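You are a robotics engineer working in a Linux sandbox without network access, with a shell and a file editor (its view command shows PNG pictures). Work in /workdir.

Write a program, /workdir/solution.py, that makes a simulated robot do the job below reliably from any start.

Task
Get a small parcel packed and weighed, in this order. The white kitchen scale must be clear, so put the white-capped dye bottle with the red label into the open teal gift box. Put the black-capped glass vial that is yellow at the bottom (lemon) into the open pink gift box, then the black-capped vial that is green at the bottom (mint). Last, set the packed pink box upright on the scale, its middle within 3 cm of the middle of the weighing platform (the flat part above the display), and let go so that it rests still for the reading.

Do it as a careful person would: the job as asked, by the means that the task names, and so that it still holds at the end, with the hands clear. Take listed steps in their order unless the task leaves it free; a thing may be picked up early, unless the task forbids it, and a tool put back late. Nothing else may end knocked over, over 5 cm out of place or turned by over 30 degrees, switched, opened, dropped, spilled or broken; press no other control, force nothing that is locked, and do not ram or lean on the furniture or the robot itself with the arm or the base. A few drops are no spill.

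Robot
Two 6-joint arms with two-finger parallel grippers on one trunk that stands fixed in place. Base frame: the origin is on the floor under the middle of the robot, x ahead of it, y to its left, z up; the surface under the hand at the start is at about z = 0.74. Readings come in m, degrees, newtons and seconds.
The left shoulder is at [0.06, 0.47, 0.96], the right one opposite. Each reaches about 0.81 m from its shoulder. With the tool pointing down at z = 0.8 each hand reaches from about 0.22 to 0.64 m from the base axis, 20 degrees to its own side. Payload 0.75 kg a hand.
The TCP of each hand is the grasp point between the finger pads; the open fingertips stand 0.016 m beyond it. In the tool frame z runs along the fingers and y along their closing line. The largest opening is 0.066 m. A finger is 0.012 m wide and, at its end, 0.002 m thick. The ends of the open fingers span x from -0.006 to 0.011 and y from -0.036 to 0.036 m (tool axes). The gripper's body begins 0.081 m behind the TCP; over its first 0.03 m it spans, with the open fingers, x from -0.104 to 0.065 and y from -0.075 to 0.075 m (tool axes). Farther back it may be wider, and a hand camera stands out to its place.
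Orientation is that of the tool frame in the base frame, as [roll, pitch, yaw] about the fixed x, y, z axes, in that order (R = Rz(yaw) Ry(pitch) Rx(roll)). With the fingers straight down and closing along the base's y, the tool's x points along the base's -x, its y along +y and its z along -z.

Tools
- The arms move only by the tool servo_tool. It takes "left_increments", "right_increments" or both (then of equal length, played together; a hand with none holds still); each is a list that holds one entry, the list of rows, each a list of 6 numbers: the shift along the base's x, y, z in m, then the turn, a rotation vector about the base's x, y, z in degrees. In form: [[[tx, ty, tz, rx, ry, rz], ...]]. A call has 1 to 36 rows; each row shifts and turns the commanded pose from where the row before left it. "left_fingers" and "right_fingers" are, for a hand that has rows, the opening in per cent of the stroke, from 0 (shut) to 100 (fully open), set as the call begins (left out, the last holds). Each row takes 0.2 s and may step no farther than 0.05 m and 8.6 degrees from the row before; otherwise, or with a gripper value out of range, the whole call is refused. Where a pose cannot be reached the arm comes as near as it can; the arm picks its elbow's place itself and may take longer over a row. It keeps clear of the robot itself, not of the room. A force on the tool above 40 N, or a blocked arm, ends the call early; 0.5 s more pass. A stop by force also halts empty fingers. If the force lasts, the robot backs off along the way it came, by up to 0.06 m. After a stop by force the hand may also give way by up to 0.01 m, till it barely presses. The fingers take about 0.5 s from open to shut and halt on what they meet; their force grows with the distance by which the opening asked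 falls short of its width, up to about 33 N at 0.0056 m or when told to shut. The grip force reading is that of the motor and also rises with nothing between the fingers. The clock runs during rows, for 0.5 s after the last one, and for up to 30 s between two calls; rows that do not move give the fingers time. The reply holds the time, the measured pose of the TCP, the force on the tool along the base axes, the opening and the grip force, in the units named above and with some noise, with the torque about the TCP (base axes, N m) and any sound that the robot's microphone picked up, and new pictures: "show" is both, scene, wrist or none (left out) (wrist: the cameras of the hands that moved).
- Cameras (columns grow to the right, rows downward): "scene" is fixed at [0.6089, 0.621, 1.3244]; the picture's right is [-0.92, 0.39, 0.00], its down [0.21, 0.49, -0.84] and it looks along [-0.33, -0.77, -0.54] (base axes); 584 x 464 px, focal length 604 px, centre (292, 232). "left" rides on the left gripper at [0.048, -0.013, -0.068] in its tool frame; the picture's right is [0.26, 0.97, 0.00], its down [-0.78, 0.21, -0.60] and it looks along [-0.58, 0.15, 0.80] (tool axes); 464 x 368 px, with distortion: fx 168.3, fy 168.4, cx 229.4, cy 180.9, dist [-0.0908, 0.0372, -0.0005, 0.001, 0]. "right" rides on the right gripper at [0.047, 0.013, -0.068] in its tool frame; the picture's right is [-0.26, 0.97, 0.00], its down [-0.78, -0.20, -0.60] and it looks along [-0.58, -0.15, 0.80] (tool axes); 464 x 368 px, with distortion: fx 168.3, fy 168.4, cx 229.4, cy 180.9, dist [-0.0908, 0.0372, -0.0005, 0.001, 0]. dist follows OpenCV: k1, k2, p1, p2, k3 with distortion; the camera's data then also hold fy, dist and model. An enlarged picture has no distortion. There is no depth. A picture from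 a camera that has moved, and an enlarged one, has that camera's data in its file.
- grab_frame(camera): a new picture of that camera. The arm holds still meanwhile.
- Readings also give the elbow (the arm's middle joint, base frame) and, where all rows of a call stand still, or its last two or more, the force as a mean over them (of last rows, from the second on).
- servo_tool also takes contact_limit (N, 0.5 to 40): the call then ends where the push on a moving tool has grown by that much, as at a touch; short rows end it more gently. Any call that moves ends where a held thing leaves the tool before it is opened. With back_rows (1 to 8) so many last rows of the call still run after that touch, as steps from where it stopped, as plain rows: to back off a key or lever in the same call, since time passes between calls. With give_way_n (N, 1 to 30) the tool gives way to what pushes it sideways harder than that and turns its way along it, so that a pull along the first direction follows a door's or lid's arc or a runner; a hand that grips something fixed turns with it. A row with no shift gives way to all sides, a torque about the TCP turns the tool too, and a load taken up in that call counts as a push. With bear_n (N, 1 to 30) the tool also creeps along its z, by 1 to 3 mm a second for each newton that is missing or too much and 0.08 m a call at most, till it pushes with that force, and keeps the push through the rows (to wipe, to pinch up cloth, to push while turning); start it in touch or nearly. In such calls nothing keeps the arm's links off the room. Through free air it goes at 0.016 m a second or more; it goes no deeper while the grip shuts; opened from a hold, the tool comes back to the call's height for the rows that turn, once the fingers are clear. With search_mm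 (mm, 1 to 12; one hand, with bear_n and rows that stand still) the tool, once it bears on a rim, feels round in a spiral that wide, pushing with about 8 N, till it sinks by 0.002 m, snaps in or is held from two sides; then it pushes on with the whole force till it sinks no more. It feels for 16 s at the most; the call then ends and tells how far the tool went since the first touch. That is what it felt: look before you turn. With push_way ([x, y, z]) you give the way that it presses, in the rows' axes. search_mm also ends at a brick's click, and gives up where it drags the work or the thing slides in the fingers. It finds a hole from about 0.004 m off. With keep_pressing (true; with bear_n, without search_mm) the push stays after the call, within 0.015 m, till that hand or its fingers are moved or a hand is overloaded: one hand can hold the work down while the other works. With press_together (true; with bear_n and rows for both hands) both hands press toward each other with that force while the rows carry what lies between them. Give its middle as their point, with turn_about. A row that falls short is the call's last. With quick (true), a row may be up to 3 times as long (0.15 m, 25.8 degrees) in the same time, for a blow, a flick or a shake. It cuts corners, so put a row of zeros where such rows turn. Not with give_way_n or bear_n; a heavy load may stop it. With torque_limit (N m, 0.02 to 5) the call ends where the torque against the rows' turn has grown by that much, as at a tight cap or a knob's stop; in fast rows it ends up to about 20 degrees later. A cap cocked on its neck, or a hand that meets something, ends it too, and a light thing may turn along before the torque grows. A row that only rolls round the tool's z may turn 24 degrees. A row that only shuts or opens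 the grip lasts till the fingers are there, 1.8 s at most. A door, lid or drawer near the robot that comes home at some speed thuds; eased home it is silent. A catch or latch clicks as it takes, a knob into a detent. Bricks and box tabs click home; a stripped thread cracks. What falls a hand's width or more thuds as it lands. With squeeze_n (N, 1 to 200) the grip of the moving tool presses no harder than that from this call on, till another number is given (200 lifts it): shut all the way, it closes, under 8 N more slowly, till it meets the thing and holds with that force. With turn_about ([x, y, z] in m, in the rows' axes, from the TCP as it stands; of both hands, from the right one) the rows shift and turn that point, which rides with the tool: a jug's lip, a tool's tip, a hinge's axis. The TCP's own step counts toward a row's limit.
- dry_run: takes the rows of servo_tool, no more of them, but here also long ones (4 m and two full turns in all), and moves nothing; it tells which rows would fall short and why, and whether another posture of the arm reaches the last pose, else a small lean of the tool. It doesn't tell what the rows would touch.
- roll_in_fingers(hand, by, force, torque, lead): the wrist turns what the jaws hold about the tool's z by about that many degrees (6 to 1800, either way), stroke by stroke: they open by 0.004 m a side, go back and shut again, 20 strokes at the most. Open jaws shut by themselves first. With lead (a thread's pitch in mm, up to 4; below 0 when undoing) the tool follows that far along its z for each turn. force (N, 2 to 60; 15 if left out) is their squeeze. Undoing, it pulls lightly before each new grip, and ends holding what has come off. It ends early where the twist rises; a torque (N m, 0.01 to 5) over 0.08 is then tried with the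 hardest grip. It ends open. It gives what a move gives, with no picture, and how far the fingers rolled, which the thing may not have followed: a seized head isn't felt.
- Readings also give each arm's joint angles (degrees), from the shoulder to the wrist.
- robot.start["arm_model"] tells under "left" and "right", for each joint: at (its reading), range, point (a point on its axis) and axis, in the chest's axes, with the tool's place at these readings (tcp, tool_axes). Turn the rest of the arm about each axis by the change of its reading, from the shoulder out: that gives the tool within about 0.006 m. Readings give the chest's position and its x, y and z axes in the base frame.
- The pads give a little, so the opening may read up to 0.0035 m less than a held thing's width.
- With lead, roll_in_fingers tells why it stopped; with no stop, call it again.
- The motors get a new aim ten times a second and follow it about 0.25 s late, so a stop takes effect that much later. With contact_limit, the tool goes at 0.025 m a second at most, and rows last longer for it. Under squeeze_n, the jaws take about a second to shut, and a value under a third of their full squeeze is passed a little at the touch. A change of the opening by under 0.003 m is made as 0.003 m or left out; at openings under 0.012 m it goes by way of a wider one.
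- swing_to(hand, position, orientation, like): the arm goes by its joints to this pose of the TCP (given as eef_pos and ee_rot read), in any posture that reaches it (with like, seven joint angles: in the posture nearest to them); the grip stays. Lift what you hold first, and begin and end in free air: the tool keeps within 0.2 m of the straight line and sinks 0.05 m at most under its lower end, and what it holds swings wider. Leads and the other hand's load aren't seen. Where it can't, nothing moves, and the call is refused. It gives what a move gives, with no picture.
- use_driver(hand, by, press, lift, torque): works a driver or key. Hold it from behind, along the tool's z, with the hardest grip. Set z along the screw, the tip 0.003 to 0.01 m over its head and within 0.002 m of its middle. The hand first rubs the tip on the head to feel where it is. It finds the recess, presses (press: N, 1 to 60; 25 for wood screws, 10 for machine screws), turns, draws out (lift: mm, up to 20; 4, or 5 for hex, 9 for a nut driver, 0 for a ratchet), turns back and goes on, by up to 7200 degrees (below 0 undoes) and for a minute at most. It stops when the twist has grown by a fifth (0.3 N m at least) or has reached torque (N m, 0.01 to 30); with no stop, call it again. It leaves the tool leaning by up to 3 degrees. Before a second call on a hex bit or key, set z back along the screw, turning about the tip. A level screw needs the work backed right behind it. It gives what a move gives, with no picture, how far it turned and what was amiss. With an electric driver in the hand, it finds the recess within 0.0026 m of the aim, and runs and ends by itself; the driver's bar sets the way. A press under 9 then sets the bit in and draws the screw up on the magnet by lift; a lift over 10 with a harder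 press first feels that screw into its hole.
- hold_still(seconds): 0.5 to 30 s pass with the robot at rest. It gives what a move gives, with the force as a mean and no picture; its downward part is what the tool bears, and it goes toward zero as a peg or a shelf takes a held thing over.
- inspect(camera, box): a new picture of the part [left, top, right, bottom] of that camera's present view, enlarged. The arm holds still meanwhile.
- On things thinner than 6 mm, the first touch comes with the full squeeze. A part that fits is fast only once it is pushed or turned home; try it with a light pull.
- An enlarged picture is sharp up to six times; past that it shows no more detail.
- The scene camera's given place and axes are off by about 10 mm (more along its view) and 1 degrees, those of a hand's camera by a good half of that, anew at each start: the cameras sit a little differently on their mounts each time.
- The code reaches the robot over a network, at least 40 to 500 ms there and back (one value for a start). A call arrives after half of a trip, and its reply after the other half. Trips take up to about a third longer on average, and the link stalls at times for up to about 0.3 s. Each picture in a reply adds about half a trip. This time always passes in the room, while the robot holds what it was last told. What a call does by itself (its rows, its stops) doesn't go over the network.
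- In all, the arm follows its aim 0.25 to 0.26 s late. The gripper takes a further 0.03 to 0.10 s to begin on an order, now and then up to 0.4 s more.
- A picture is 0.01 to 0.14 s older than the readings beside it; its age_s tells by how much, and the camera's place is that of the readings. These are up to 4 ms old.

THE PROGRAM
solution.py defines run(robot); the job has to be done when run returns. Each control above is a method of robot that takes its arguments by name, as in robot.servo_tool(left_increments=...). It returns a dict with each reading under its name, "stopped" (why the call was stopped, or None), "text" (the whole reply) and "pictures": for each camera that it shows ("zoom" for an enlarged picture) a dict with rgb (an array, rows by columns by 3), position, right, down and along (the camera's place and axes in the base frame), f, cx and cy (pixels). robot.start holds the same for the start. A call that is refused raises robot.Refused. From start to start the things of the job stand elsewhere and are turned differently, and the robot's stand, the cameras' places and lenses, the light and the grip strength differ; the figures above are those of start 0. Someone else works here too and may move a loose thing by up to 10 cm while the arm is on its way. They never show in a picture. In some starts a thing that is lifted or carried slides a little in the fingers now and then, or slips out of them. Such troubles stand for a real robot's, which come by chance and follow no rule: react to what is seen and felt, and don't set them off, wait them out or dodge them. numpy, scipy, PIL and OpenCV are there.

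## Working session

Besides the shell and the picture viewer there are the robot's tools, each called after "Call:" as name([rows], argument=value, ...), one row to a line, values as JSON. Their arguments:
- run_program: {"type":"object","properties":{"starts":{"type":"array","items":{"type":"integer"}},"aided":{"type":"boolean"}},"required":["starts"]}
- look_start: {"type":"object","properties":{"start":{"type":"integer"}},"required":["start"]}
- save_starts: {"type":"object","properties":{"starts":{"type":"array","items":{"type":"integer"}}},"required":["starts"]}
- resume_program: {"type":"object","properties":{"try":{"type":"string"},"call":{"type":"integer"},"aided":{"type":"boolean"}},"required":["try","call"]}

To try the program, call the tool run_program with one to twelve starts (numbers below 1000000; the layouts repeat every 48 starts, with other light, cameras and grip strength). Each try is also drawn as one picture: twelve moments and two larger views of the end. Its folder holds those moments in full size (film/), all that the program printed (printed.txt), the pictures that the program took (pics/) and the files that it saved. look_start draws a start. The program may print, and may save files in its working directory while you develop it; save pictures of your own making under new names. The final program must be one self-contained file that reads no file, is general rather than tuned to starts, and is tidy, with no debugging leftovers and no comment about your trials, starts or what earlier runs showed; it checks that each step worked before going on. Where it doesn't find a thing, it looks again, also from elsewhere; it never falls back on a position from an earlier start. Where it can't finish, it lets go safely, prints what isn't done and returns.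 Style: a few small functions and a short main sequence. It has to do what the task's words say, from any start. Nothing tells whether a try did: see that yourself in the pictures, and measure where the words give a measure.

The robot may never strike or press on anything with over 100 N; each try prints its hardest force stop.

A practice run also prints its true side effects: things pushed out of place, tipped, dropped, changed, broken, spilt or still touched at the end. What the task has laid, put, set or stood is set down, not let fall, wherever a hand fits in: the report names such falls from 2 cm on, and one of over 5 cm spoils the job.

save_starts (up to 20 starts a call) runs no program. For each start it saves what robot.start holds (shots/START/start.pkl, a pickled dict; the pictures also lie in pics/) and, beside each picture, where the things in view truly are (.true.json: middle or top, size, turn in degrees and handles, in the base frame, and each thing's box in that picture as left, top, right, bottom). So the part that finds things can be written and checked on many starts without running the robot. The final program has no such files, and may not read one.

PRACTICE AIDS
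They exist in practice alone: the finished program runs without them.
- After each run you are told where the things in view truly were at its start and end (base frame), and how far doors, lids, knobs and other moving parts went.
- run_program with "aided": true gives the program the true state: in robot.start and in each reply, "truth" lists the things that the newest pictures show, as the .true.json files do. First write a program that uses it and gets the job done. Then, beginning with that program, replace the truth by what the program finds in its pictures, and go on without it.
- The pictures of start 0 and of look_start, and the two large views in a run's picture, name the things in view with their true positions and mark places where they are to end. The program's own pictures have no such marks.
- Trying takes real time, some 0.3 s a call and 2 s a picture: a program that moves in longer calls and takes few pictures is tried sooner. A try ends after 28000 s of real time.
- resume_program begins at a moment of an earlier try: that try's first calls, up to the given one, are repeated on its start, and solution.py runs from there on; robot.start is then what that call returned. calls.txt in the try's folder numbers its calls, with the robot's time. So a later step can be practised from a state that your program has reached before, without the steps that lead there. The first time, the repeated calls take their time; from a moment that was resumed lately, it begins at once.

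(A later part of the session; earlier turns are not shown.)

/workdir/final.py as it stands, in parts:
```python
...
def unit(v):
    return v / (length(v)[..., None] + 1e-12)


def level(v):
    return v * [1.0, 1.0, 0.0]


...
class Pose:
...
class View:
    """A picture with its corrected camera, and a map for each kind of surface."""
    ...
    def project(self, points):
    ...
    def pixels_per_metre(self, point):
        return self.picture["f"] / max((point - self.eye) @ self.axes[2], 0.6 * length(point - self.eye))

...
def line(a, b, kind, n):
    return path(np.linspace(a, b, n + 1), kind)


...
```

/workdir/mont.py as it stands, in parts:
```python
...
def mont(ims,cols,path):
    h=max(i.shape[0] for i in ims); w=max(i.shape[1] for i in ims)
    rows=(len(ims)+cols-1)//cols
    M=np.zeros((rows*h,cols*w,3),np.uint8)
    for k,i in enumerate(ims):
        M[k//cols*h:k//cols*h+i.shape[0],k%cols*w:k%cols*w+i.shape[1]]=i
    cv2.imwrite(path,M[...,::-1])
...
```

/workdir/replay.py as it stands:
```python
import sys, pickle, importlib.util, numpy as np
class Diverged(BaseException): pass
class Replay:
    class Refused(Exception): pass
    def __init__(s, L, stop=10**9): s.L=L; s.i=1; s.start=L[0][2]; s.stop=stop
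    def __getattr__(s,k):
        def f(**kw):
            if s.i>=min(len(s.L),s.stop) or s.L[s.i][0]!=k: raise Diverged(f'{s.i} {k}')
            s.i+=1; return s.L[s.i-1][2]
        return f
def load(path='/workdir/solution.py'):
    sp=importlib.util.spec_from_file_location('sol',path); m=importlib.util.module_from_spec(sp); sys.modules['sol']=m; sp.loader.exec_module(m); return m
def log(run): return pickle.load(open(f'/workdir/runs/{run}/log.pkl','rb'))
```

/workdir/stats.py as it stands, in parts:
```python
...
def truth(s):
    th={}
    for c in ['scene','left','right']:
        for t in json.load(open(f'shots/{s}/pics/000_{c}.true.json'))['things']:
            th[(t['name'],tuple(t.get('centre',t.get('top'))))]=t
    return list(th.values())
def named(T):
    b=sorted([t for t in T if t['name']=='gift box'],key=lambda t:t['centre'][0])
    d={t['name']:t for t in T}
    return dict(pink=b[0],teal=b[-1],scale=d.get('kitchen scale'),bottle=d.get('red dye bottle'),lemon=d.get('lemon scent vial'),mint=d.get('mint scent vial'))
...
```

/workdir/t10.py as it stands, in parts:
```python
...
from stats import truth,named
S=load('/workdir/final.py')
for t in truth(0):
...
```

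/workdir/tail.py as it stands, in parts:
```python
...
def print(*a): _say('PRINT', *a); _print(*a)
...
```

View /workdir/start0/pics/000_scene.png

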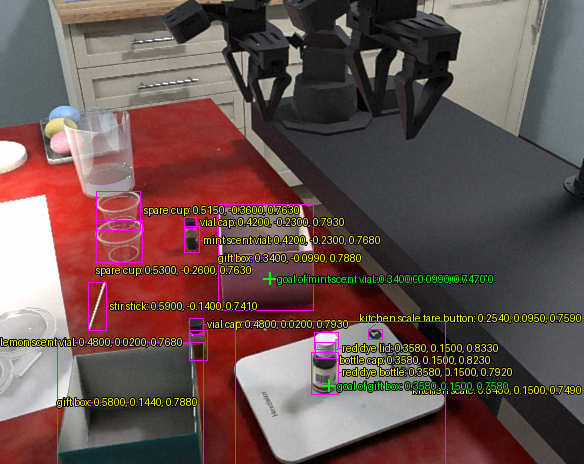

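```bash
cd /workdir && ls runs/009_start6 runs/009_start6/film | head -40; grep -v "^\[[0-9]*\]  fit" runs/009_start6/dev.txt | cut -c1-150 | head -230
```

```text
runs/009_start6:
calls.txt
dev.txt
film
film.png
log.pkl
pics
printed.txt
solution.py

runs/009_start6/film:
00_0s.png
01_12s.png
02_31s.png
03_55s.png
04_72s.png
05_91s.png
06_112s.png
07_133s.png
08_152s.png
09_192s.png
10_227s.png
11_258s.png
[2]   mv l [-100.6  212.4 -114.3] 1d  -> [ 199.8  401.  1004.6] F [ 8. -6.  7.] gap 0.066 t3 
[3]   mv r [ -82.3 -333.2  -70.8] 1d  -> [ 200.4 -399.2 1007.7] F [8. 5. 5.] gap 0.066 t6 
[4]  search scale 0.42 [0.78, 0.69, 0.46, 0.46] 1.4s
[4] SPOT scene scale m0.83 s1.00 [0.383 0.188 0.741] [ -7. -12.   1.]
[4]  search pink box 0.42 [0.73, 0.45, 0.32, 0.31] 0.8s
[4] SPOT scene pink box m0.73 s1.00 [ 0.382 -0.011  0.749] [ -4. -16.   9.]
[4]  search teal box 0.42 [0.95, 0.39, 0.34, 0.31] 0.9s
[4] SPOT scene teal box m0.98 s1.00 [0.601 0.207 0.738] [ -7. -10.  -2.]
[4]  search dye bottle 0.42 [0.55, 0.53, 0.43, 0.42] 0.9s
[5] SPOT scene dye bottle m0.63 s1.00 [0.4   0.196 0.753] [-8. -5.  1.]
[5]  search lemon vial 0.42 [0.9, 0.9, 0.89, 0.62] 0.7s
[6] SPOT scene lemon vial m0.84 s1.00 [0.523 0.062 0.737] [-7. -8. -1.]
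[6]  search mint vial 0.42 [0.9, 0.9, 0.89, 0.62] 0.7s
[9] SPOT scene mint vial m0.80 s1.00 [ 0.462 -0.184  0.731] [-8. -4. -8.]
[10]   mv r [129.6 239.2 -27.7] 32d  -> [ 325.9 -166.2  974.5] F [ -8. -12.  -3.] gap 0.066 t17 
[11] SPOT right scale m0.93 s0.46 [0.393 0.201 0.738] [ 3.  1. -2.]
[11] SPOT right pink box m0.82 s0.74 [0.385 0.002 0.739] [-0. -3. -1.]
[11]  search teal box 0.42 [0.36, 0.31, 0.25, 0.25] 0.7s
[11] SPOT right teal box m0.64 s0.36 [0.624 0.201 0.741] [ 15. -17.   1.]
[11] LEAN right [-0.4 -0.3  0. ] 0.1 mount [-4.4  3.1 -1.3]
[11] SPOT right scale m0.93 s0.47 [0.395 0.199 0.74 ] [ 5. -1. -0.]
[11] SPOT right pink box m0.81 s0.74 [0.387 0.002 0.739] [ 1. -3. -0.]
[11]  search teal box 0.42 [0.35, 0.32, 0.27, 0.25] 0.7s
[11] SPOT right teal box m0.62 s0.36 [0.631 0.205 0.741] [ 21. -13.   2.]
[12]   mv r [-125.9 -233.8   25.4] 32d  -> [ 205.6 -395.4 1004.7] F [9. 6. 4.] gap 0.066 t22 
[13]   mv l [ 130.2 -241.   -24.6] 33d  -> [327.8 164.2 974.4] F [-8. 11. -2.] gap 0.066 t25 
[14] SPOT left scale m0.95 s0.95 [0.39  0.23  0.739] [-0. 29. -1.]
[14] SPOT left pink box m0.97 s0.84 [0.383 0.034 0.724] [ -1.  26. -15.]
[14]  search teal box 0.42 [0.43, 0.33, 0.29, 0.29] 0.8s
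[14] SPOT left teal box m0.98 s0.42 [0.611 0.243 0.732] [ 3. 23. -8.]
[14] LEAN left [-1.  -4.1  0. ] 4.1 mount [  8.5  -0.3 -11.5]
[14] SPOT left scale m0.94 s0.79 [0.398 0.214 0.741] [ 8. 14.  1.]
[14] SPOT left pink box m0.97 s0.84 [0.392 0.018 0.739] [ 6. 13. -0.]
[14] SPOT left teal box m0.98 s0.41 [0.62  0.228 0.74 ] [11. 10.  1.]
[14] PLAN dye bottle left head-12 tilt16 2.2s
[15]   mv l [ 56.3  62.7 -38.5] 18d  -> [384.3 223.2 939.8] F [-2.  2.  4.] gap 0.066 t31 
[16]   mv l [0. 0. 0.] 0d 78.78787878787878 -> [384.3 223.6 938.4] F [ 1. -4.  6.] gap 0.052 t32 
[17] SPOT left scale m1.00 s0.50 [0.396 0.215 0.74 ] [ 6. 14.  0.]
[17]  search pink box 0.12 [0.54, 0.54, 0.54, 0.45] 0.1s
[17] SPOT left pink box m0.72 s0.59 [0.39  0.018 0.737] [ 5. 13. -2.]
[17] SPOT left teal box m0.89 s0.71 [0.62  0.231 0.739] [10. 13. -1.]
[18] SPOT left dye bottle m0.66 s1.00 [0.42  0.213 0.757] [12. 12.  5.]
[18] PLAN dye bottle left head-12 tilt16 2.3s
[19]   mv l [ 37.2 -11.7  -2.5] 1d  -> [419.2 212.8 934.4] F [-12.  10.  -3.] gap 0.052 t37 
[20]   mv l [  2.3  -0.9 -44.6] 0d  -> [423.7 210.6 895. ] F [ 2. -2.  7.] gap 0.052 t39 
[21] SPOT left scale m1.00 s0.43 [0.396 0.214 0.74 ] [ 6. 14. -0.]
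[21]  search pink box 0.12 [0.34, 0.33, 0.32, 0.24] 0.1s
[21] SPOT left pink box None
[21] SPOT left teal box m0.90 s0.66 [0.62  0.23  0.739] [11. 11. -1.]
[21] SPOT left dye bottle m0.78 s1.00 [0.416 0.212 0.755] [ 8. 12.  3.]
[22]   mv l [ -7.1   1.  -42.2] 0d  -> [417.2 212.5 853.4] F [ 3. -1.  7.] gap 0.052 t41 
[23] SPOT left scale m0.95 s0.38 [0.397 0.214 0.74 ] [ 7. 14.  0.]
[23]  search pink box 0.12 [0.26, 0.22, 0.2, 0.14] 0.1s
[23] SPOT left pink box m0.68 s0.21 [0.455 0.055 0.739] [69. 50. -0.]
[23]  search teal box 0.12 [0.46, 0.46, 0.44, 0.39] 0.1s
[23] SPOT left teal box m0.64 s0.64 [0.619 0.229 0.741] [10. 11.  1.]
[23] SPOT left dye bottle m0.75 s1.00 [0.416 0.212 0.757] [ 8. 12.  5.]
[24]   mv l [ -0.4  -0.8 -28.5] 0d  -> [416.6 211.7 824.8] F [ 4. -1.  7.] gap 0.052 t43 
[25]   mv l [0. 0. 0.] 0d 0.0 -> [416.9 210.8 824.6] F [ 2. -2.  8.] gap 0.0233 t45 
[26]   mv l [0. 0. 0.] 0d  -> [416.9 210.8 824.6] F [ 1. -2.  8.] gap 0.0233 t46 
[26] GRIP dye bottle 0.0233 [3.3 0.8 5.6]
[26] PLACE dye bottle 0.12 [0.596 0.236 0.819] head-2
[27]   mv l [  0.    0.  119.3] 0d  -> [413.8 215.  923. ] F [ -1.  -0. -10.] gap 0.0223 t49 
[28]   mv l [ 0.   0.  20.9] 3d  -> [414.4 213.  944.2] F [  0.   1. -10.] gap 0.0223 t50 
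[29]   mv l [146.6  24.7  -8.3] 10d  -> [561.4 234.8 949.3] F [-20.  11.  -5.] gap 0.0223 t52 
[30]   mv l [ -0.4   2.9 -13.4] 2d  -> [560.5 237.  936.4] F [-15.   8.  -2.] gap 0.0221 t53 
[31]  search scale 0.12 [0.21, 0.2] 0.1s
[31] SPOT left scale None
[31]  search pink box 0.12 [0.16, 0.11] 0.0s
[31] SPOT left pink box None
[31] SPOT left teal box m0.86 s0.74 [0.613 0.227 0.741] [4. 9. 1.]
[31] PLACE dye bottle 0.11 [0.598 0.226 0.819] head-2
[32]   mv l [ 37.7 -11.   -0.5] 1d  -> [597.5 227.5 934.3] F [-4.  2.  1.] gap 0.0221 t55 
[33]   mv l [   0.7   -1.5 -101.1] 1d  -> [599.4 225.4 838.2] F [ 4. -2.  6.] gap 0.0221 t58 
[34]   mv l [-1.2  0.6 -5. ] 1d  -> [596.3 227.9 828.1] F [-24.  13.   0.] gap 0.0221 t59 
[35]   mv l [ 1.9 -1.9  5.1] 1d  -> [597.7 227.1 829.7] F [-21.  11.   0.] gap 0.0221 t60 
[36]   mv l [ 0.5 -1.1  3.5] 1d  -> [597.4 226.1 829.5] F [-8.  4. -1.] gap 0.0221 t61 
[37]   mv l [ 0.8 -0.1  3.7] 0d  -> [597.6 226.  829.6] F [-8.  3. -4.] gap 0.0221 t62 
[38]   mv l [ 0.6 -0.   3.6] 0d  -> [597.5 225.  829.8] F [-8.  3. -4.] gap 0.0221 t64 
[39]   mv l [0.7 1.  3.4] 0d  -> [597.8 225.2 830.1] F [ 5. -3. -4.] gap 0.0221 t65 
[40]   mv l [0.4 0.8 3.1] 0d  -> [598.7 226.9 830.8] F [16. -8. -5.] gap 0.0221 t66 
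[41]   mv l [ 0.  0. -3.] 0d  -> [599.2 226.7 831.2] F [ 18. -10.  -2.] gap 0.0221 t67 
[41] TOUCH dye bottle [ 1.   0.7 16. ]
[42] TRUTH moved dye bottle [0.595, 0.218, 0.799] -> [0.596, 0.218, 0.778] [0.744, 0.812]
[42]   mv l [0. 0. 0.] 0d 60.75757575757575 -> [599.  226.9 831.4] F [-4.  2. -1.] gap 0.0401 t69 
[43]   mv l [  0.    0.  112.5] 2d  -> [602.9 226.6 934.6] F [-2.  1. -8.] gap 0.0401 t72 
[44]   mv l [-39.7   0.6   1.3] 1d  -> [565.8 227.7 943.7] F [ 26. -13.   2.] gap 0.0401 t73 
[45] SPOT left teal box m0.90 s0.88 [0.612 0.228 0.739] [ 4. 10. -0.]
[46] SPOT left dye bottle m0.81 s1.00 [0.599 0.228 0.745] [ 2. 10.  6.]
[46] PLAN lemon vial left head-48 tilt20 1.3s
[47]   mv l [ -62.6 -101.9   -7.8] 46d  -> [503.1 125.5 937. ] F [ 17. -14.   1.] gap 0.0401 t78 
[48]   mv l [0. 0. 0.] 0d 66.66666666666666 -> [503.8 124.8 936.7] F [10. -6.  4.] gap 0.044 t80 
[49]  search scale 0.12 [0.24, 0.23] 0.1s
[49] SPOT left scale None
[49]  search pink box 0.12 [0.56, 0.23, 0.14, 0.14] 0.1s
[49] SPOT left pink box m0.99 s0.46 [0.387 0.018 0.74 ] [ 1. 13.  0.]
[49] SPOT left teal box m0.94 s0.79 [0.617 0.225 0.737] [ 8.  7. -2.]
[50] SPOT left lemon vial m0.83 s1.00 [0.534 0.077 0.736] [ 4.  8. -2.]
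[50] PLAN lemon vial left head-48 tilt20 2.3s
[51]   mv l [ 30.6 -47.6  -0.8] 2d  -> [533.9  78.9 953.2] F [-17.  14.  -4.] gap 0.044 t85 
[52]   mv l [  0.5  -1.7 -17.3] 2d  -> [533.6  76.1 936.1] F [-24.  19.  -5.] gap 0.044 t86 
[53]   mv l [  0.8   1.1 -80.8] 3d  -> [535.8  76.2 859.9] F [ 5. -3.  6.] gap 0.044 t88 
[54]  search scale 0.12 [0.19] 0.0s
[54] SPOT left scale None
[54] SPOT left pink box m0.96 s0.31 [0.389 0.018 0.74 ] [ 3. 13.  0.]
[54] SPOT left teal box m0.77 s0.46 [0.609 0.226 0.742] [0. 8. 2.]
[54] SPOT left lemon vial m0.93 s1.00 [0.536 0.078 0.737] [ 6.  8. -2.]
[55]   mv l [  0.4   1.6 -39.1] 1d  -> [533.7  76.1 822.3] F [ 4. -4.  5.] gap 0.044 t90 
[56]   mv l [ 2.5  1.7 -1.5] 0d  -> [533.6  79.1 816.4] F [-21.  16.   1.] gap 0.044 t91 
[57]   mv l [ 2.6 -1.3  4.4] 1d  -> [534.6  78.7 816.6] F [-18.  14.   1.] gap 0.044 t92 
[58]   mv l [ 1.6 -0.9  4.2] 0d  -> [536.7  79.2 817. ] F [-6.  4.  2.] gap 0.044 t93 
[59]   mv l [-0.5 -1.4  3.8] 0d  -> [537.1  78.8 818.6] F [-16.  12.  -2.] gap 0.044 t94 
[60]   mv l [-0.9 -1.   2.2] 0d  -> [537.6  78.4 820.3] F [-14.  12.  -3.] gap 0.044 t96 
[61]  search scale 0.12 [0.18] 0.0s
[61] SPOT left scale None
[61]  search pink box 0.12 [0.23, 0.12] 0.0s
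[61] SPOT left pink box m0.66 s0.16 [0.386 0.017 0.742] [ 0. 12.  2.]
[61] SPOT left teal box m0.72 s0.35 [0.618 0.226 0.739] [ 9.  7. -0.]
[61] SPOT left lemon vial m0.96 s1.00 [0.536 0.077 0.736] [ 6.  7. -2.]
[62]   mv l [ -0.9  -1.9 -29.8] 0d  -> [539.   73.6 804. ] F [ 5. -4.  6.] gap 0.044 t98 
[63]   mv l [ -2.3   2.9 -13.5] 1d  -> [536.6  76.3 789.6] F [-7.  6.  4.] gap 0.044 t99 
[64]   mv l [0. 0. 0.] 0d 0.0 -> [536.2  76.3 789.4] F [-10.   8.   4.] gap 0.0201 t100 
[65]   mv l [0. 0. 0.] 0d  -> [536.2  76.3 789.4] F [-10.   7.   3.] gap 0.0201 t102 
[65] GRIP lemon vial 0.0201 [2.5 0.5 5. ]
[65] PLACE lemon vial 0.09 [ 0.406 -0.009  0.806] head-48
[66]   mv l [  0.    0.  154.5] 4d  -> [534.3  77.2 910.1] F [-2.  0. -9.] gap 0.0201 t105 
[67]   mv l [ 0.   0.  33.8] 3d  -> [536.7  77.2 944.5] F [  0.   1. -10.] gap 0.0201 t106 
[68]   mv l [-163.9  -49.5   -8.6] 4d  -> [373.9  26.7 949.7] F [  8. -12.  -4.] gap 0.0201 t109 
[69]   mv l [ -1.1   1.  -13.8] 1d  -> [372.4  27.2 944.8] F [ 10. -14.   3.] gap 0.0201 t110 
[70]  search scale 0.12 [0.37, 0.37, 0.35] 0.1s
[70] SPOT left scale None
[70] SPOT left teal box m0.84 s0.57 [0.626 0.233 0.739] [17. 14. -1.]
[70] SPOT left pink box m0.97 s0.74 [0.395 0.019 0.738] [ 9. 14. -1.]
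[70] PLACE lemon vial 0.11 [ 0.411 -0.009  0.802] head-58
[71]   mv l [ 38.8 -36.   -8.9] 10d  -> [408.6  -7.5 943.1] F [-16.  21.  -5.] gap 0.0201 t112 
[72]   mv l [   2.6   -1.3 -127.1] 1d  -> [411.5  -8.6 818.8] F [-9. 11.  3.] gap 0.0201 t115 
[73]   mv l [ 0.  0. -3.] 0d  -> [411.   -8.  816.5] F [-5.  6.  4.] gap 0.0201 t116 
[74]   mv l [ 0.  0. -3.] 0d  -> [411.3  -8.1 813.3] F [-4.  4.  4.] gap 0.0201 t117 
[75]   mv l [ 0.  0. -3.] 0d  -> [411.5  -8.1 809.7] F [-5.  7.  5.] gap 0.0201 t118 
[76]   mv l [ 0.  0. -3.] 0d  -> [412.1  -8.7 807.6] F [ 0. -1.  4.] gap 0.0201 t119 
[77]   mv l [ 0.  0. -3.] 0d  -> [412.   -8.4 805. ] F [-2.  2.  5.] gap 0.0201 t121 
[78]   mv l [ 0.  0. -3.] 0d  -> [412.2  -9.  803. ] F [-0.  1.  6.] gap 0.0201 t122 
[79]   mv l [ 0.  0. -3.] 0d  -> [412.4  -8.6 799.1] F [-3.  2.  5.] gap 0.0201 t123 
[80]   mv l [ 0.  0. -3.] 0d  -> [412.7  -9.2 795.7] F [ 0. -1.  5.] gap 0.0201 t124 
[81]   mv l [ 0.  0. -3.] 0d  -> [413.   -9.5 793.7] F [ 3. -6.  5.] gap 0.0201 t125 
[82]   mv l [ 0.  0. -3.] 0d  -> [413.5 -10.  793.6] F [-1.  0.  7.] gap 0.0201 t126 
[82] TOUCH lemon vial [ 2.3 -1.2 -4.4]
[83]   mv l [0. 0. 0.] 0d 57.72727272727272 -> [413.1  -9.8 790.5] F [ 2. -3.  5.] gap 0.0381 t128 
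[84]   mv l [  0.    0.  153.4] 0d  -> [410.9  -7.4 911.2] F [-2.  1. -9.] gap 0.0381 t131 
[85]   mv l [ 0.   0.  32.7] 3d  -> [413.2  -9.  948.9] F [ 12. -16.   0.] gap 0.0381 t133 
[86]   mv l [-28.8  42.7 -13. ] 1d  -> [383.5  33.2 943.1] F [ 14. -21.   0.] gap 0.0381 t134 
[87] SPOT left pink box m0.98 s0.81 [0.393 0.018 0.738] [ 7. 12. -1.]
[88]  search lemon vial 0.42 [0.59, 0.51, 0.49, 0.44] 0.6s
[91] SPOT left lemon vial None
[93] SPOT scene lemon vial m0.65 s0.37 [ 0.413 -0.003  0.743] [ 8. 18.  1.]
[93] PLAN mint vial right head36 tilt8 3.1s
[94]   mv l [-183.5  366.8   52.8] 61d  -> [ 202.8  397.7 1020.2] F [10. -8.  3.] gap 0.0381 t144 
[95]   mv l [ -2.8   2.3 -24.3] 2d  -> [198.2 401.7 998.4] F [0. 2. 7.] gap 0.0381 t145 
[96]   mv r [255.8 226.5 -64.8] 36d  -> [ 455.8 -173.6  932.9] F [-15. -12.  -4.] gap 0.066 t149 
[97]   mv r [5.6 4.7 7. ] 1d  -> [ 460.9 -168.2  941.1] F [-15. -12.  -4.] gap 0.066 t150 
[98]   mv r [0. 0. 0.] 0d 66.66666666666666 -> [ 461.1 -167.9  941.3] F [-13. -11.  -3.] gap 0.044 t152 
[99]  search scale 0.12 [0.25, 0.24, 0.11, 0.11] 0.1s
[99] SPOT right scale None
[99] SPOT right pink box m0.81 s0.42 [0.386 0.005 0.741] [-0.  0.  1.]
[99]  search teal box 0.12 [] 0.0s
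[99] SPOT right teal box None
[100] SPOT right mint vial m0.79 s1.00 [ 0.466 -0.181  0.737] [-3. -1. -1.]
[100] PLAN mint vial right head36 tilt12 3.1s
[101]   mv r [  7.9 -11.7  -1.4] 4d  -> [ 469.2 -175.9  927.2] F [18. 13.  0.] gap 0.044 t157 
[102]   mv r [-0.2 -3.7 12.7] 2d  -> [ 470.1 -179.2  939.3] F [17. 13.  2.] gap 0.044 t158 
[103]   mv r [ -1.1  -0.4 -79.2] 0d  -> [ 470.  -180.4  880. ] F [4. 2. 6.] gap 0.044 t160 
[104]   mv r [ -1.    0.8 -19.9] 2d  -> [ 469.1 -181.6  857.9] F [-1. -1.  4.] gap 0.044 t161 
[105]  search scale 0.12 [0.09, 0.06] 0.1s
[105] SPOT right scale None
[105]  search pink box 0.12 [0.19, 0.16, 0.12, 0.12] 0.1s
[105] SPOT right pink box None
[105]  search teal box 0.12 [] 0.0s
[105] SPOT right teal box None
[105] SPOT right mint vial m0.98 s1.00 [ 0.469 -0.18   0.738] [-1. -0. -0.]
[106]   mv r [  1.7   2.3 -31.8] 0d  -> [ 470.  -180.1  825.1] F [-2. -0.  4.] gap 0.044 t163 
[107]  search scale 0.12 [] 0.0s
[107] SPOT right scale None
[107]  search pink box 0.12 [0.14, 0.12, 0.08, 0.07] 0.1s
[107] SPOT right pink box None
[107]  search teal box 0.12 [] 0.0s
[107] SPOT right teal box None
[107] SPOT right mint vial m0.95 s1.00 [ 0.47  -0.18   0.736] [ 1.  0. -2.]
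[108]   mv r [  2.2   1.3 -30.8] 1d  -> [ 472.5 -176.7  796. ] F [4. 3. 4.] gap 0.044 t165 
[109]   mv r [-0.3 -2.1 -1.7] 0d  -> [ 470.9 -178.2  793. ] F [4. 3. 4.] gap 0.044 t166 
[110]   mv r [0. 0. 0.] 0d 0.0 -> [ 470.8 -178.5  792.7] F [-1.  1.  5.] gap 0.0199 t168 
[111]   mv r [0. 0. 0.] 0d  -> [ 470.8 -178.5  792.7] F [-1.  1.  5.] gap 0.0199 t169 
[111] GRIP mint vial 0.0199 [ 1.7 -1.1  4.6]
[111] PLACE mint vial 0.13 [ 0.377 -0.009  0.804] head26
[112]   mv r [  0.    0.  155.2] 0d  -> [ 468.7 -180.2  925.6] F [-1. -2. -9.] gap 0.0197 t172 
[113]   mv r [ 0.   0.  22.3] 3d  -> [ 470.  -179.9  948.2] F [ 4.  1. -5.] gap 0.0197 t174 
[114]   mv r [-119.6  157.9   -8.3] 10d  -> [350.7 -22.5 956. ] F [-11. -17.  -4.] gap 0.0197 t176 
[115]   mv r [ -0.3   0.5 -16.1] 2d  -> [349.2 -21.7 940.9] F [-11. -16.  -4.] gap 0.0197 t177 
[116] SPOT right scale m0.92 s0.66 [0.392 0.199 0.74 ] [ 2. -1. -0.]
[116]  search teal box 0.12 [] 0.0s
[116] SPOT right teal box None
[116] SPOT right pink box m0.88 s0.74 [0.384 0.003 0.739] [-1. -1. -1.]
[116] PLACE mint vial 0.28 [0.374 0.007 0.803] head26
[117]   mv r [25.1 28.9 -1. ] 1d  -> [374.4   8.5 938.1] F [ -6. -10.  -0.] gap 0.0197 t179 
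[118]   mv r [-1.000e-01 -1.300e+00 -1.177e+02] 0d  -> [375.9   6.8 827.2] F [4. 5. 5.] gap 0.0197 t182 
[119]   mv r [-1.6  0.4 -6.8] 1d  -> [374.7   2.7 815.9] F [-12. -20.   1.] gap 0.0197 t183 
[120]   mv r [-0.4  4.5  4.5] 1d  -> [374.2   7.9 818.8] F [-12. -21.   0.] gap 0.0197 t184 
[121]   mv r [ 0.  0. -3.] 0d  -> [373.9   7.6 816.9] F [ -8. -15.   3.] gap 0.0197 t185 
[122]   mv r [ 0.  0. -3.] 0d  -> [374.3   8.1 815.3] F [ -6. -10.   4.] gap 0.0197 t186 
[123]   mv r [ 0.  0. -3.] 0d  -> [374.6   8.7 813.2] F [-3. -6.  4.] gap 0.0197 t187 
[124]   mv r [ 0.  0. -3.] 0d  -> [375.1   9.4 810.3] F [-1. -3.  4.] gap 0.0197 t188 
[125]   mv r [ 0.  0. -3.] 0d  -> [375.    9.2 806.5] F [-5. -8.  3.] gap 0.0197 t190 
[126]   mv r [ 0.  0. -3.] 0d  -> [375.1   9.9 805.1] F [-1. -2.  4.] gap 0.0197 t191 
[127]   mv r [ 0.  0. -3.] 0d  -> [375.3  10.7 802.8] F [4. 4. 6.] gap 0.0197 t192 
[128]   mv r [ 0.  0. -3.] 0d  -> [375.1  10.1 798.7] F [-1. -2.  5.] gap 0.0197 t193 
[129]   mv r [ 0.  0. -3.] 0d  -> [375.5  10.5 796.8] F [-1. -3.  5.] gap 0.0197 t194 
[130]   mv r [ 0.  0. -3.] 0d  -> [376.8  11.7 796.6] F [ 6. 10.  7.] gap 0.0197 t195 
[130] TOUCH mint vial [ 2.5  4.5 -5.8]
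[131] TRUTH moved mint vial [0.376, 0.013, 0.772] -> [0.379, 0.013, 0.772] [0.744, 0.799]
[131]   mv r [0. 0. 0.] 0d 57.12121212121211 -> [376.5  11.7 796.5] F [-1. -1. -1.] gap 0.0377 t198 
[132]   mv r [  0.    0.  151.4] 1d  -> [374.3   9.4 918.1] F [-0. -1. -9.] gap 0.0377 t201 
[133]   mv r [ 0.   0.  29.8] 3d  -> [375.1  11.4 950.4] F [10. 15. -1.] gap 0.0377 t202 
[134]   mv r [-27.4 -17.6 -10.5] 2d  -> [348.9  -6.5 944.3] F [14. 22.  2.] gap 0.0377 t203 
[135] SPOT right pink box m0.93 s0.82 [0.384 0.003 0.738] [-1. -1. -1.]
[136] SPOT right mint vial m0.70 s1.00 [0.378 0.013 0.74 ] [-1. -0. -2.]
[136] PLAN pink box left head-61 tilt16 0.4s
[137]   mv r [-148.9 -393.5   55.6] 28d  -> [ 203.2 -395.8 1023.8] F [8. 7. 5.] gap 0.0377 t208 
[138]   mv r [ -3.2  -4.2 -23.9] 2d  -> [ 197.2 -401.9 1000.7] F [1. 2. 8.] gap 0.0377 t210 
[139]   mv l [ 229.1 -337.7  -62.5] 62d  -> [429.3  66.2 925.3] F [-13.  15.  -2.] gap 0.0381 t213 
[140]   mv l [-2.  -2.2 10.6] 3d  -> [425.5  63.1 930.6] F [-12.  11.  -5.] gap 0.0381 t214 
[141]   mv l [0. 0. 0.] 0d 51.515151515151516 -> [425.7  63.  930.9] F [-7.  7. -2.] gap 0.0342 t216 
```

```bash
cd /workdir && cat > t11.py <<'E'
from replay import *; from mont import mont; import cv2
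ims=[]
for run in ('009_start0','009_start1','009_start6'):
    L=log(run); k=0
    for i,(c,kw,r) in enumerate(L):
        p=r.get('pictures',{}).get('zoom')
        if p is not None and kw['camera']!='scene' and k<1:
            ims.append(cv2.resize((255*(p['rgb']/255)**.7).astype(np.uint8),None,fx=1.2,fy=1.2)); k+=1; print(run,i,p['rgb'].shape,p['f'])
mont(ims,3,'v/w.png')
E
python3 t11.py; tail -30 runs/009_start1/dev.txt | cut -c1-200
```

```text
009_start0 16 (374, 464, 3) 506.1
009_start1 16 (374, 464, 3) 480.4
009_start6 17 (374, 464, 3) 529.4
[60]   mv r [-0.5  0.6  2.3] 0d  -> [484.9  10.7 818.6] F [-11. -13.   1.] gap 0.044 t106 
[61]   mv r [1.  2.1 3.4] 1d  -> [486.7  12.  822.3] F [-17. -20.   1.] gap 0.044 t108 
[62]  fit right scale m1.00 s0.25 None [0.342 0.138 0.738] err [  2. -12.  -2.] tilt [0.1 0.2] yaw2
[62] SPOT right scale m1.00 s0.25 [0.342 0.138 0.738] [  2. -12.  -2.]
[62]  fit right pink box m0.00 s0.00 None [ 0.294 -0.151  0.74 ] err [-37. -31.   0.] tilt [0. 0.] yaw87
[62]  search pink box 0.12 [] 0.0s
[62] SPOT right pink box None
[62]  fit right teal box m0.57 s0.28 None [0.574 0.25  0.737] err [13.  8. -3.] tilt [-0.1 -0.1] yaw75
[62]  search teal box 0.12 [0.35, 0.29, 0.26, 0.25] 0.1s
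[62]  fit right teal box m0.48 s0.40 True [0.542 0.201 0.738] err [-18. -40.  -2.] tilt [0.4 0.8] yaw34
[62]  fit right teal box m0.59 s0.35 True [0.561 0.224 0.736] err [  1. -18.  -3.] tilt [0.5 0.4] yaw32
[62]  fit right teal box m0.53 s0.39 True [0.554 0.212 0.737] err [ -7. -29.  -2.] tilt [0.5 0.5] yaw35
[62]  fit right teal box m0.71 s0.21 True [0.554 0.231 0.736] err [ -7. -10.  -3.] tilt [0.1 0.1] yaw14
[62] SPOT right teal box m0.59 s0.35 [0.561 0.224 0.736] [  1. -18.  -3.]
[62]  fit right lemon vial m0.95 s1.00 True [0.487 0.014 0.735] err [ 7. -6. -3.] tilt [ 0.1 -0.6] yaw-0
[62] SPOT right lemon vial m0.95 s1.00 [0.487 0.014 0.735] [ 7. -6. -3.]
[63]   mv r [  0.6   2.1 -31.7] 0d  -> [488.6  15.5 794.9] F [0. 1. 4.] gap 0.044 t110 
[64]   mv r [-1.3 -1.4 -4.3] 1d  -> [487.5  14.1 790.6] F [2. 2. 4.] gap 0.044 t111 
[65]   mv r [0. 0. 0.] 0d 0.0 -> [487.3  14.2 790.4] F [-1. -3.  5.] gap 0.0196 t113 
[66]   mv r [0. 0. 0.] 0d  -> [487.3  14.2 790.4] F [-2. -3.  4.] gap 0.0196 t114 
[66] GRIP lemon vial 0.0196 [ 3.  -0.1  5.7]
[66] PLACE lemon vial 0.41 [ 0.351 -0.129  0.806] head-2
[67]   mv r [  0.   0. 155.] 7d  -> [483.8  10.  822.9] F [11. 12. -0.] gap 0.0 t116 stopped in row 5 (right hand): the held thing left the tool; the commanded pose is now the measured one
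[67] PRINT Trying again: the right hand was stopped: stopped in row 5 (right hand): the held thing left the tool; the commanded pose is now the measured one
[67] PRINT Stopped, as the right hand was stopped: stopped in row 5 (right hand): the held thing left the tool; the commanded pose is now the measured one. Not done: lemon vial to pink box; mint vial 
[68]   mv r [  0.    0.  122.5] 5d  -> [484.8  11.2 924.7] F [-1. -0. -8.] gap 0.0 t119 
[69]   mv r [ 0.   0.  20.7] 2d  -> [486.7  13.  948.8] F [ 9.  9. -4.] gap 0.0 t121 
[70]   mv r [-286.7 -413.    48.6] 56d  -> [ 199.1 -398.6 1029.6] F [8. 6. 5.] gap 0.0 t125 
[71]   mv r [  0.9  -1.4 -32.2] 3d  -> [ 199.2 -401.2 1002.1] F [-2.  0.  6.] gap 0.0 t126 
[71] WALL {'servo_tool': 133.6906349658966, 'grab_frame': 11.307035207748413, 'inspect': 13.651670217514038} 26.304053772
```

View /workdir/v/w.png

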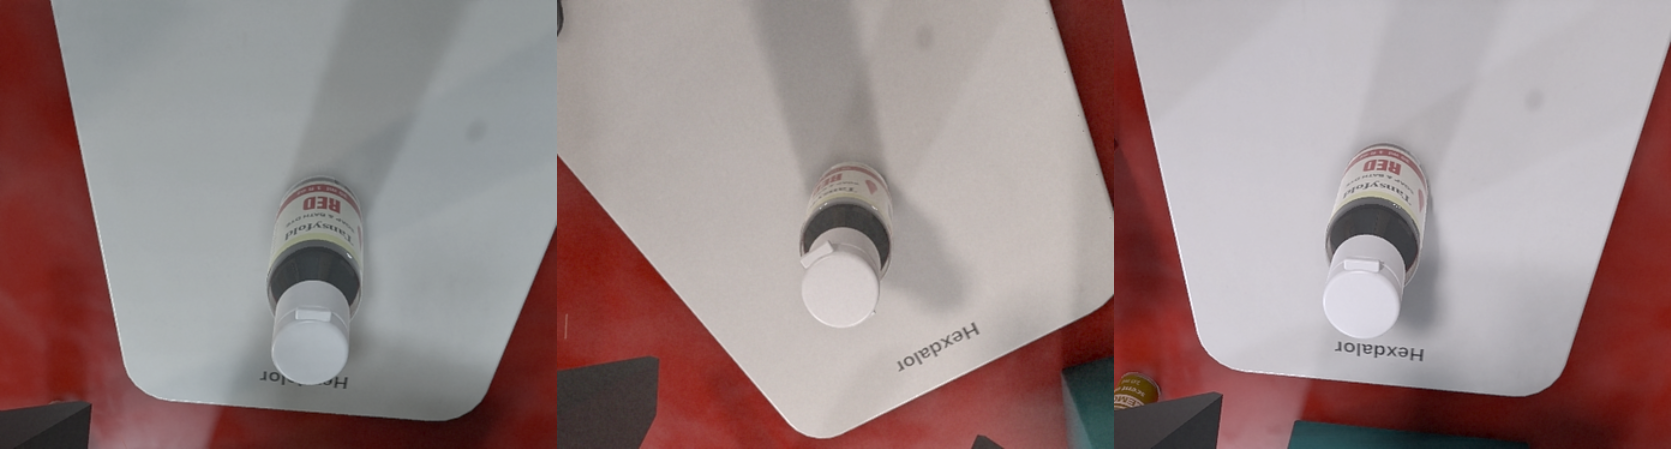

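```bash
cd /workdir && cat > t12.py <<'E'
from replay import *; from mont import mont; import cv2
from stats import truth,named
S=load('/workdir/final.py')
ims=[]
for run in ('009_start0','009_start1','009_start6'):
    L=log(run); k=0
    N=named(truth(int(run.split('start')[1])))
    for i,(c,kw,r) in enumerate(L):
        p=r.get('pictures',{}).get('zoom')
        if p is not None and kw['camera']=='scene' and k<1:
            k+=1
            v=S.View(p,S.Pose(np.zeros(3),np.eye(3)))
            P=np.r_[N['bottle']['centre'][:2],.758]
            c=np.array([p['rgb'].shape[1]/2,p['rgb'].shape[0]/2])
            ppm=v.pixels_per_metre(P); d=S.unit(v.eye-P); print(run,ppm,np.degrees(np.arcsin(d[2])))
            im=(255*(p['rgb']/255)**.7).astype(np.uint8)
            im=cv2.resize(im[60:420,190:400],None,fx=2.5,fy=2.5,interpolation=cv2.INTER_CUBIC)
            for y in range(0,900,50): cv2.line(im,(0,y),(25,y),(0,0,255),1); cv2.putText(im,str(y),(28,y+4),0,.4,(0,0,255),1)
            ims.append(im)
mont(ims,3,'v/w.png')
E
python3 t12.py
```

```text
009_start0 3232.415437575225 46.70479403944223
009_start1 3204.421324245301 41.3257146859858
009_start6 3072.738631874041 42.68296499796133
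```

View /workdir/v/w.png

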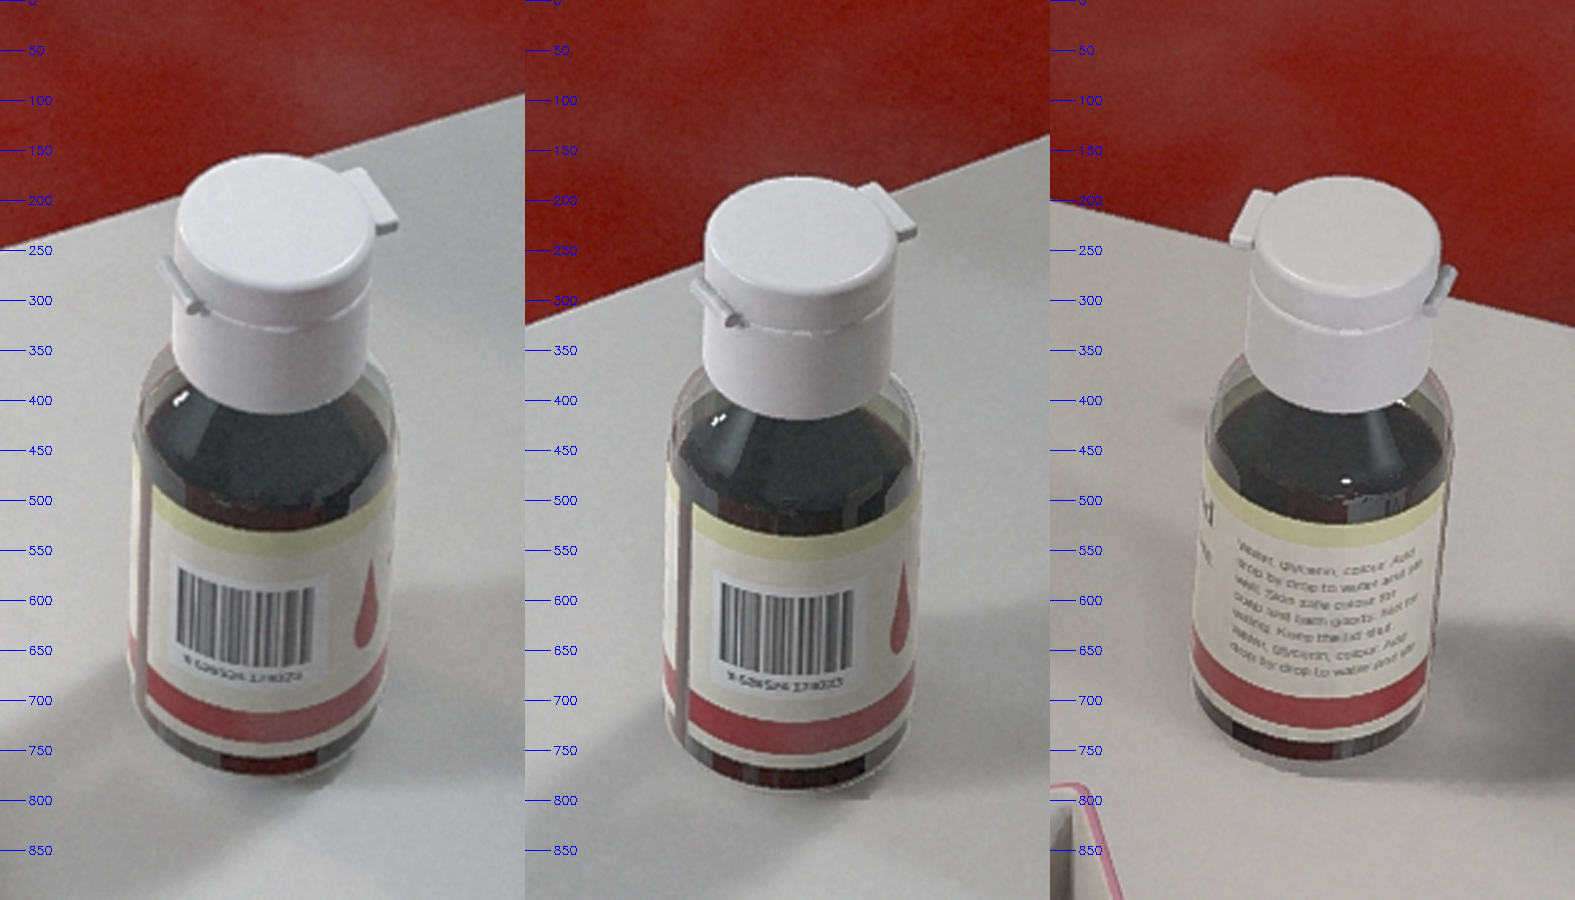

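```bash
cd /workdir && cat > t13.py <<'E'
from replay import *
from stats import truth,named
from scipy.optimize import least_squares,brentq
S=load('/workdir/final.py')
pts={'009_start0':dict(cx=275,w=198,rows=dict(glass=(782,.0145),liq=(775,.014),lab0=(755,.0157),red0=(743,.0157),red1=(713,.0157),lab1=(531,.0157),liqtop=(503,.014),cap0=(414,.0115),seam=(328,.0115),top=(285,.011),far=(153,-.011))),
'009_start1':dict(cx=800-525,w=192,rows=dict(glass=(797,.0145),liq=(789,.014),lab0=(768,.0157),red0=(755,.0157),red1=(723,.0157),lab1=(536,.0157),liqtop=(505,.014),cap0=(418,.0115),seam=(333,.0115),top=(290,.011),far=(177,-.011))),
'009_start6':dict(cx=1345-1050,w=187,rows=dict(glass=(770,.0145),liq=(760,.014),lab0=(742,.0157),red0=(730,.0157),red1=(698,.0157),lab1=(524,.0157),liqtop=(495,.014),cap0=(413,.0115),seam=(333,.0115),top=(292,.011),far=(176,-.011)))}
for run,d in pts.items():
    L=log(run); N=named(truth(int(run.split('start')[1])))
    p=next(r['pictures']['zoom'] for c,kw,r in L if c=='inspect' and kw['camera']=='scene')
    v=S.View(p,S.Pose(np.zeros(3),np.eye(3))); P=np.r_[N['bottle']['centre'][:2],.758]
    t=S.unit(S.level(v.eye-P))
    row=lambda h,r:(v.project(P+h*S.UP+r*t)[1]+.5-60)*2.5
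    off=d['rows']['cap0'][0]-row(.058,.0115)
    print(run,{k:round(1000*brentq(lambda h:row(h,r)+off-y,-.05,.15),1) for k,(y,r) in d['rows'].items()}, 'capw',d['w']/2.5/v.pixels_per_metre(P+.075*S.UP))
E
python3 t13.py
```

```text
009_start0 {'glass': -0.4, 'liq': 0.3, 'lab0': 5.6, 'red0': 7.6, 'red1': 12.8, 'lab1': 43.2, 'liqtop': 46.1, 'cap0': 58.0, 'seam': 71.6, 'top': 77.9, 'far': 78.4} capw 0.023188119056696797
009_start1 {'glass': 0.1, 'liq': 1.0, 'lab0': 5.9, 'red0': 8.1, 'red1': 13.2, 'lab1': 43.1, 'liqtop': 46.5, 'cap0': 58.0, 'seam': 71.1, 'top': 77.3, 'far': 77.1} capw 0.02312099448047438
009_start6 {'glass': -0.2, 'liq': 1.1, 'lab0': 5.8, 'red0': 8.0, 'red1': 13.5, 'lab1': 43.3, 'liqtop': 46.6, 'cap0': 58.0, 'seam': 71.0, 'top': 77.2, 'far': 77.7} capw 0.02316347615944541
```

```bash
cd /workdir && cat > t12.py <<'E'
from replay import *; from mont import mont; import cv2
from stats import truth,named
S=load('/workdir/final.py')
ims=[]
for run in ('009_start0','009_start1'):
    L=log(run); k=0
    N=named(truth(int(run.split('start')[1])))
    Z=[r['pictures']['zoom'] for c,kw,r in L[:12] if c=='inspect' and kw['camera']=='scene']
    for p,n in((Z[1],'lemon'),(Z[-1],'mint')):
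            v=S.View(p,S.Pose(np.zeros(3),np.eye(3)))
            P=np.r_[N[n]['centre'][:2],.74]
            ppm=v.pixels_per_metre(P); d=S.unit(v.eye-P); print(run,ppm,np.degrees(np.arcsin(d[2])))
            im=(255*(p['rgb']/255)**.7).astype(np.uint8)
            im=cv2.resize(im[110:360,230:360],None,fx=3,fy=3,interpolation=cv2.INTER_CUBIC)
            for y in range(0,750,50): cv2.line(im,(0,y),(25,y),(255,255,0),1); cv2.putText(im,str(y),(28,y+4),0,.4,(255,255,0),1)
            ims.append(im)
mont(ims,4,'v/w.png')
E
python3 t12.py; ls runs/009_start1/film
```

```text
009_start0 4123.612778130154 43.5540136885892
009_start0 3273.9133559254833 33.8380520583749
009_start1 3054.4460151057265 40.158200835655734
009_start1 2615.0659396692026 33.61129630212293
00_0s.png
01_7s.png
02_18s.png
03_32s.png
04_45s.png
05_56s.png
06_67s.png
07_79s.png
08_93s.png
09_104s.png
10_117s.png
11_127s.png
```

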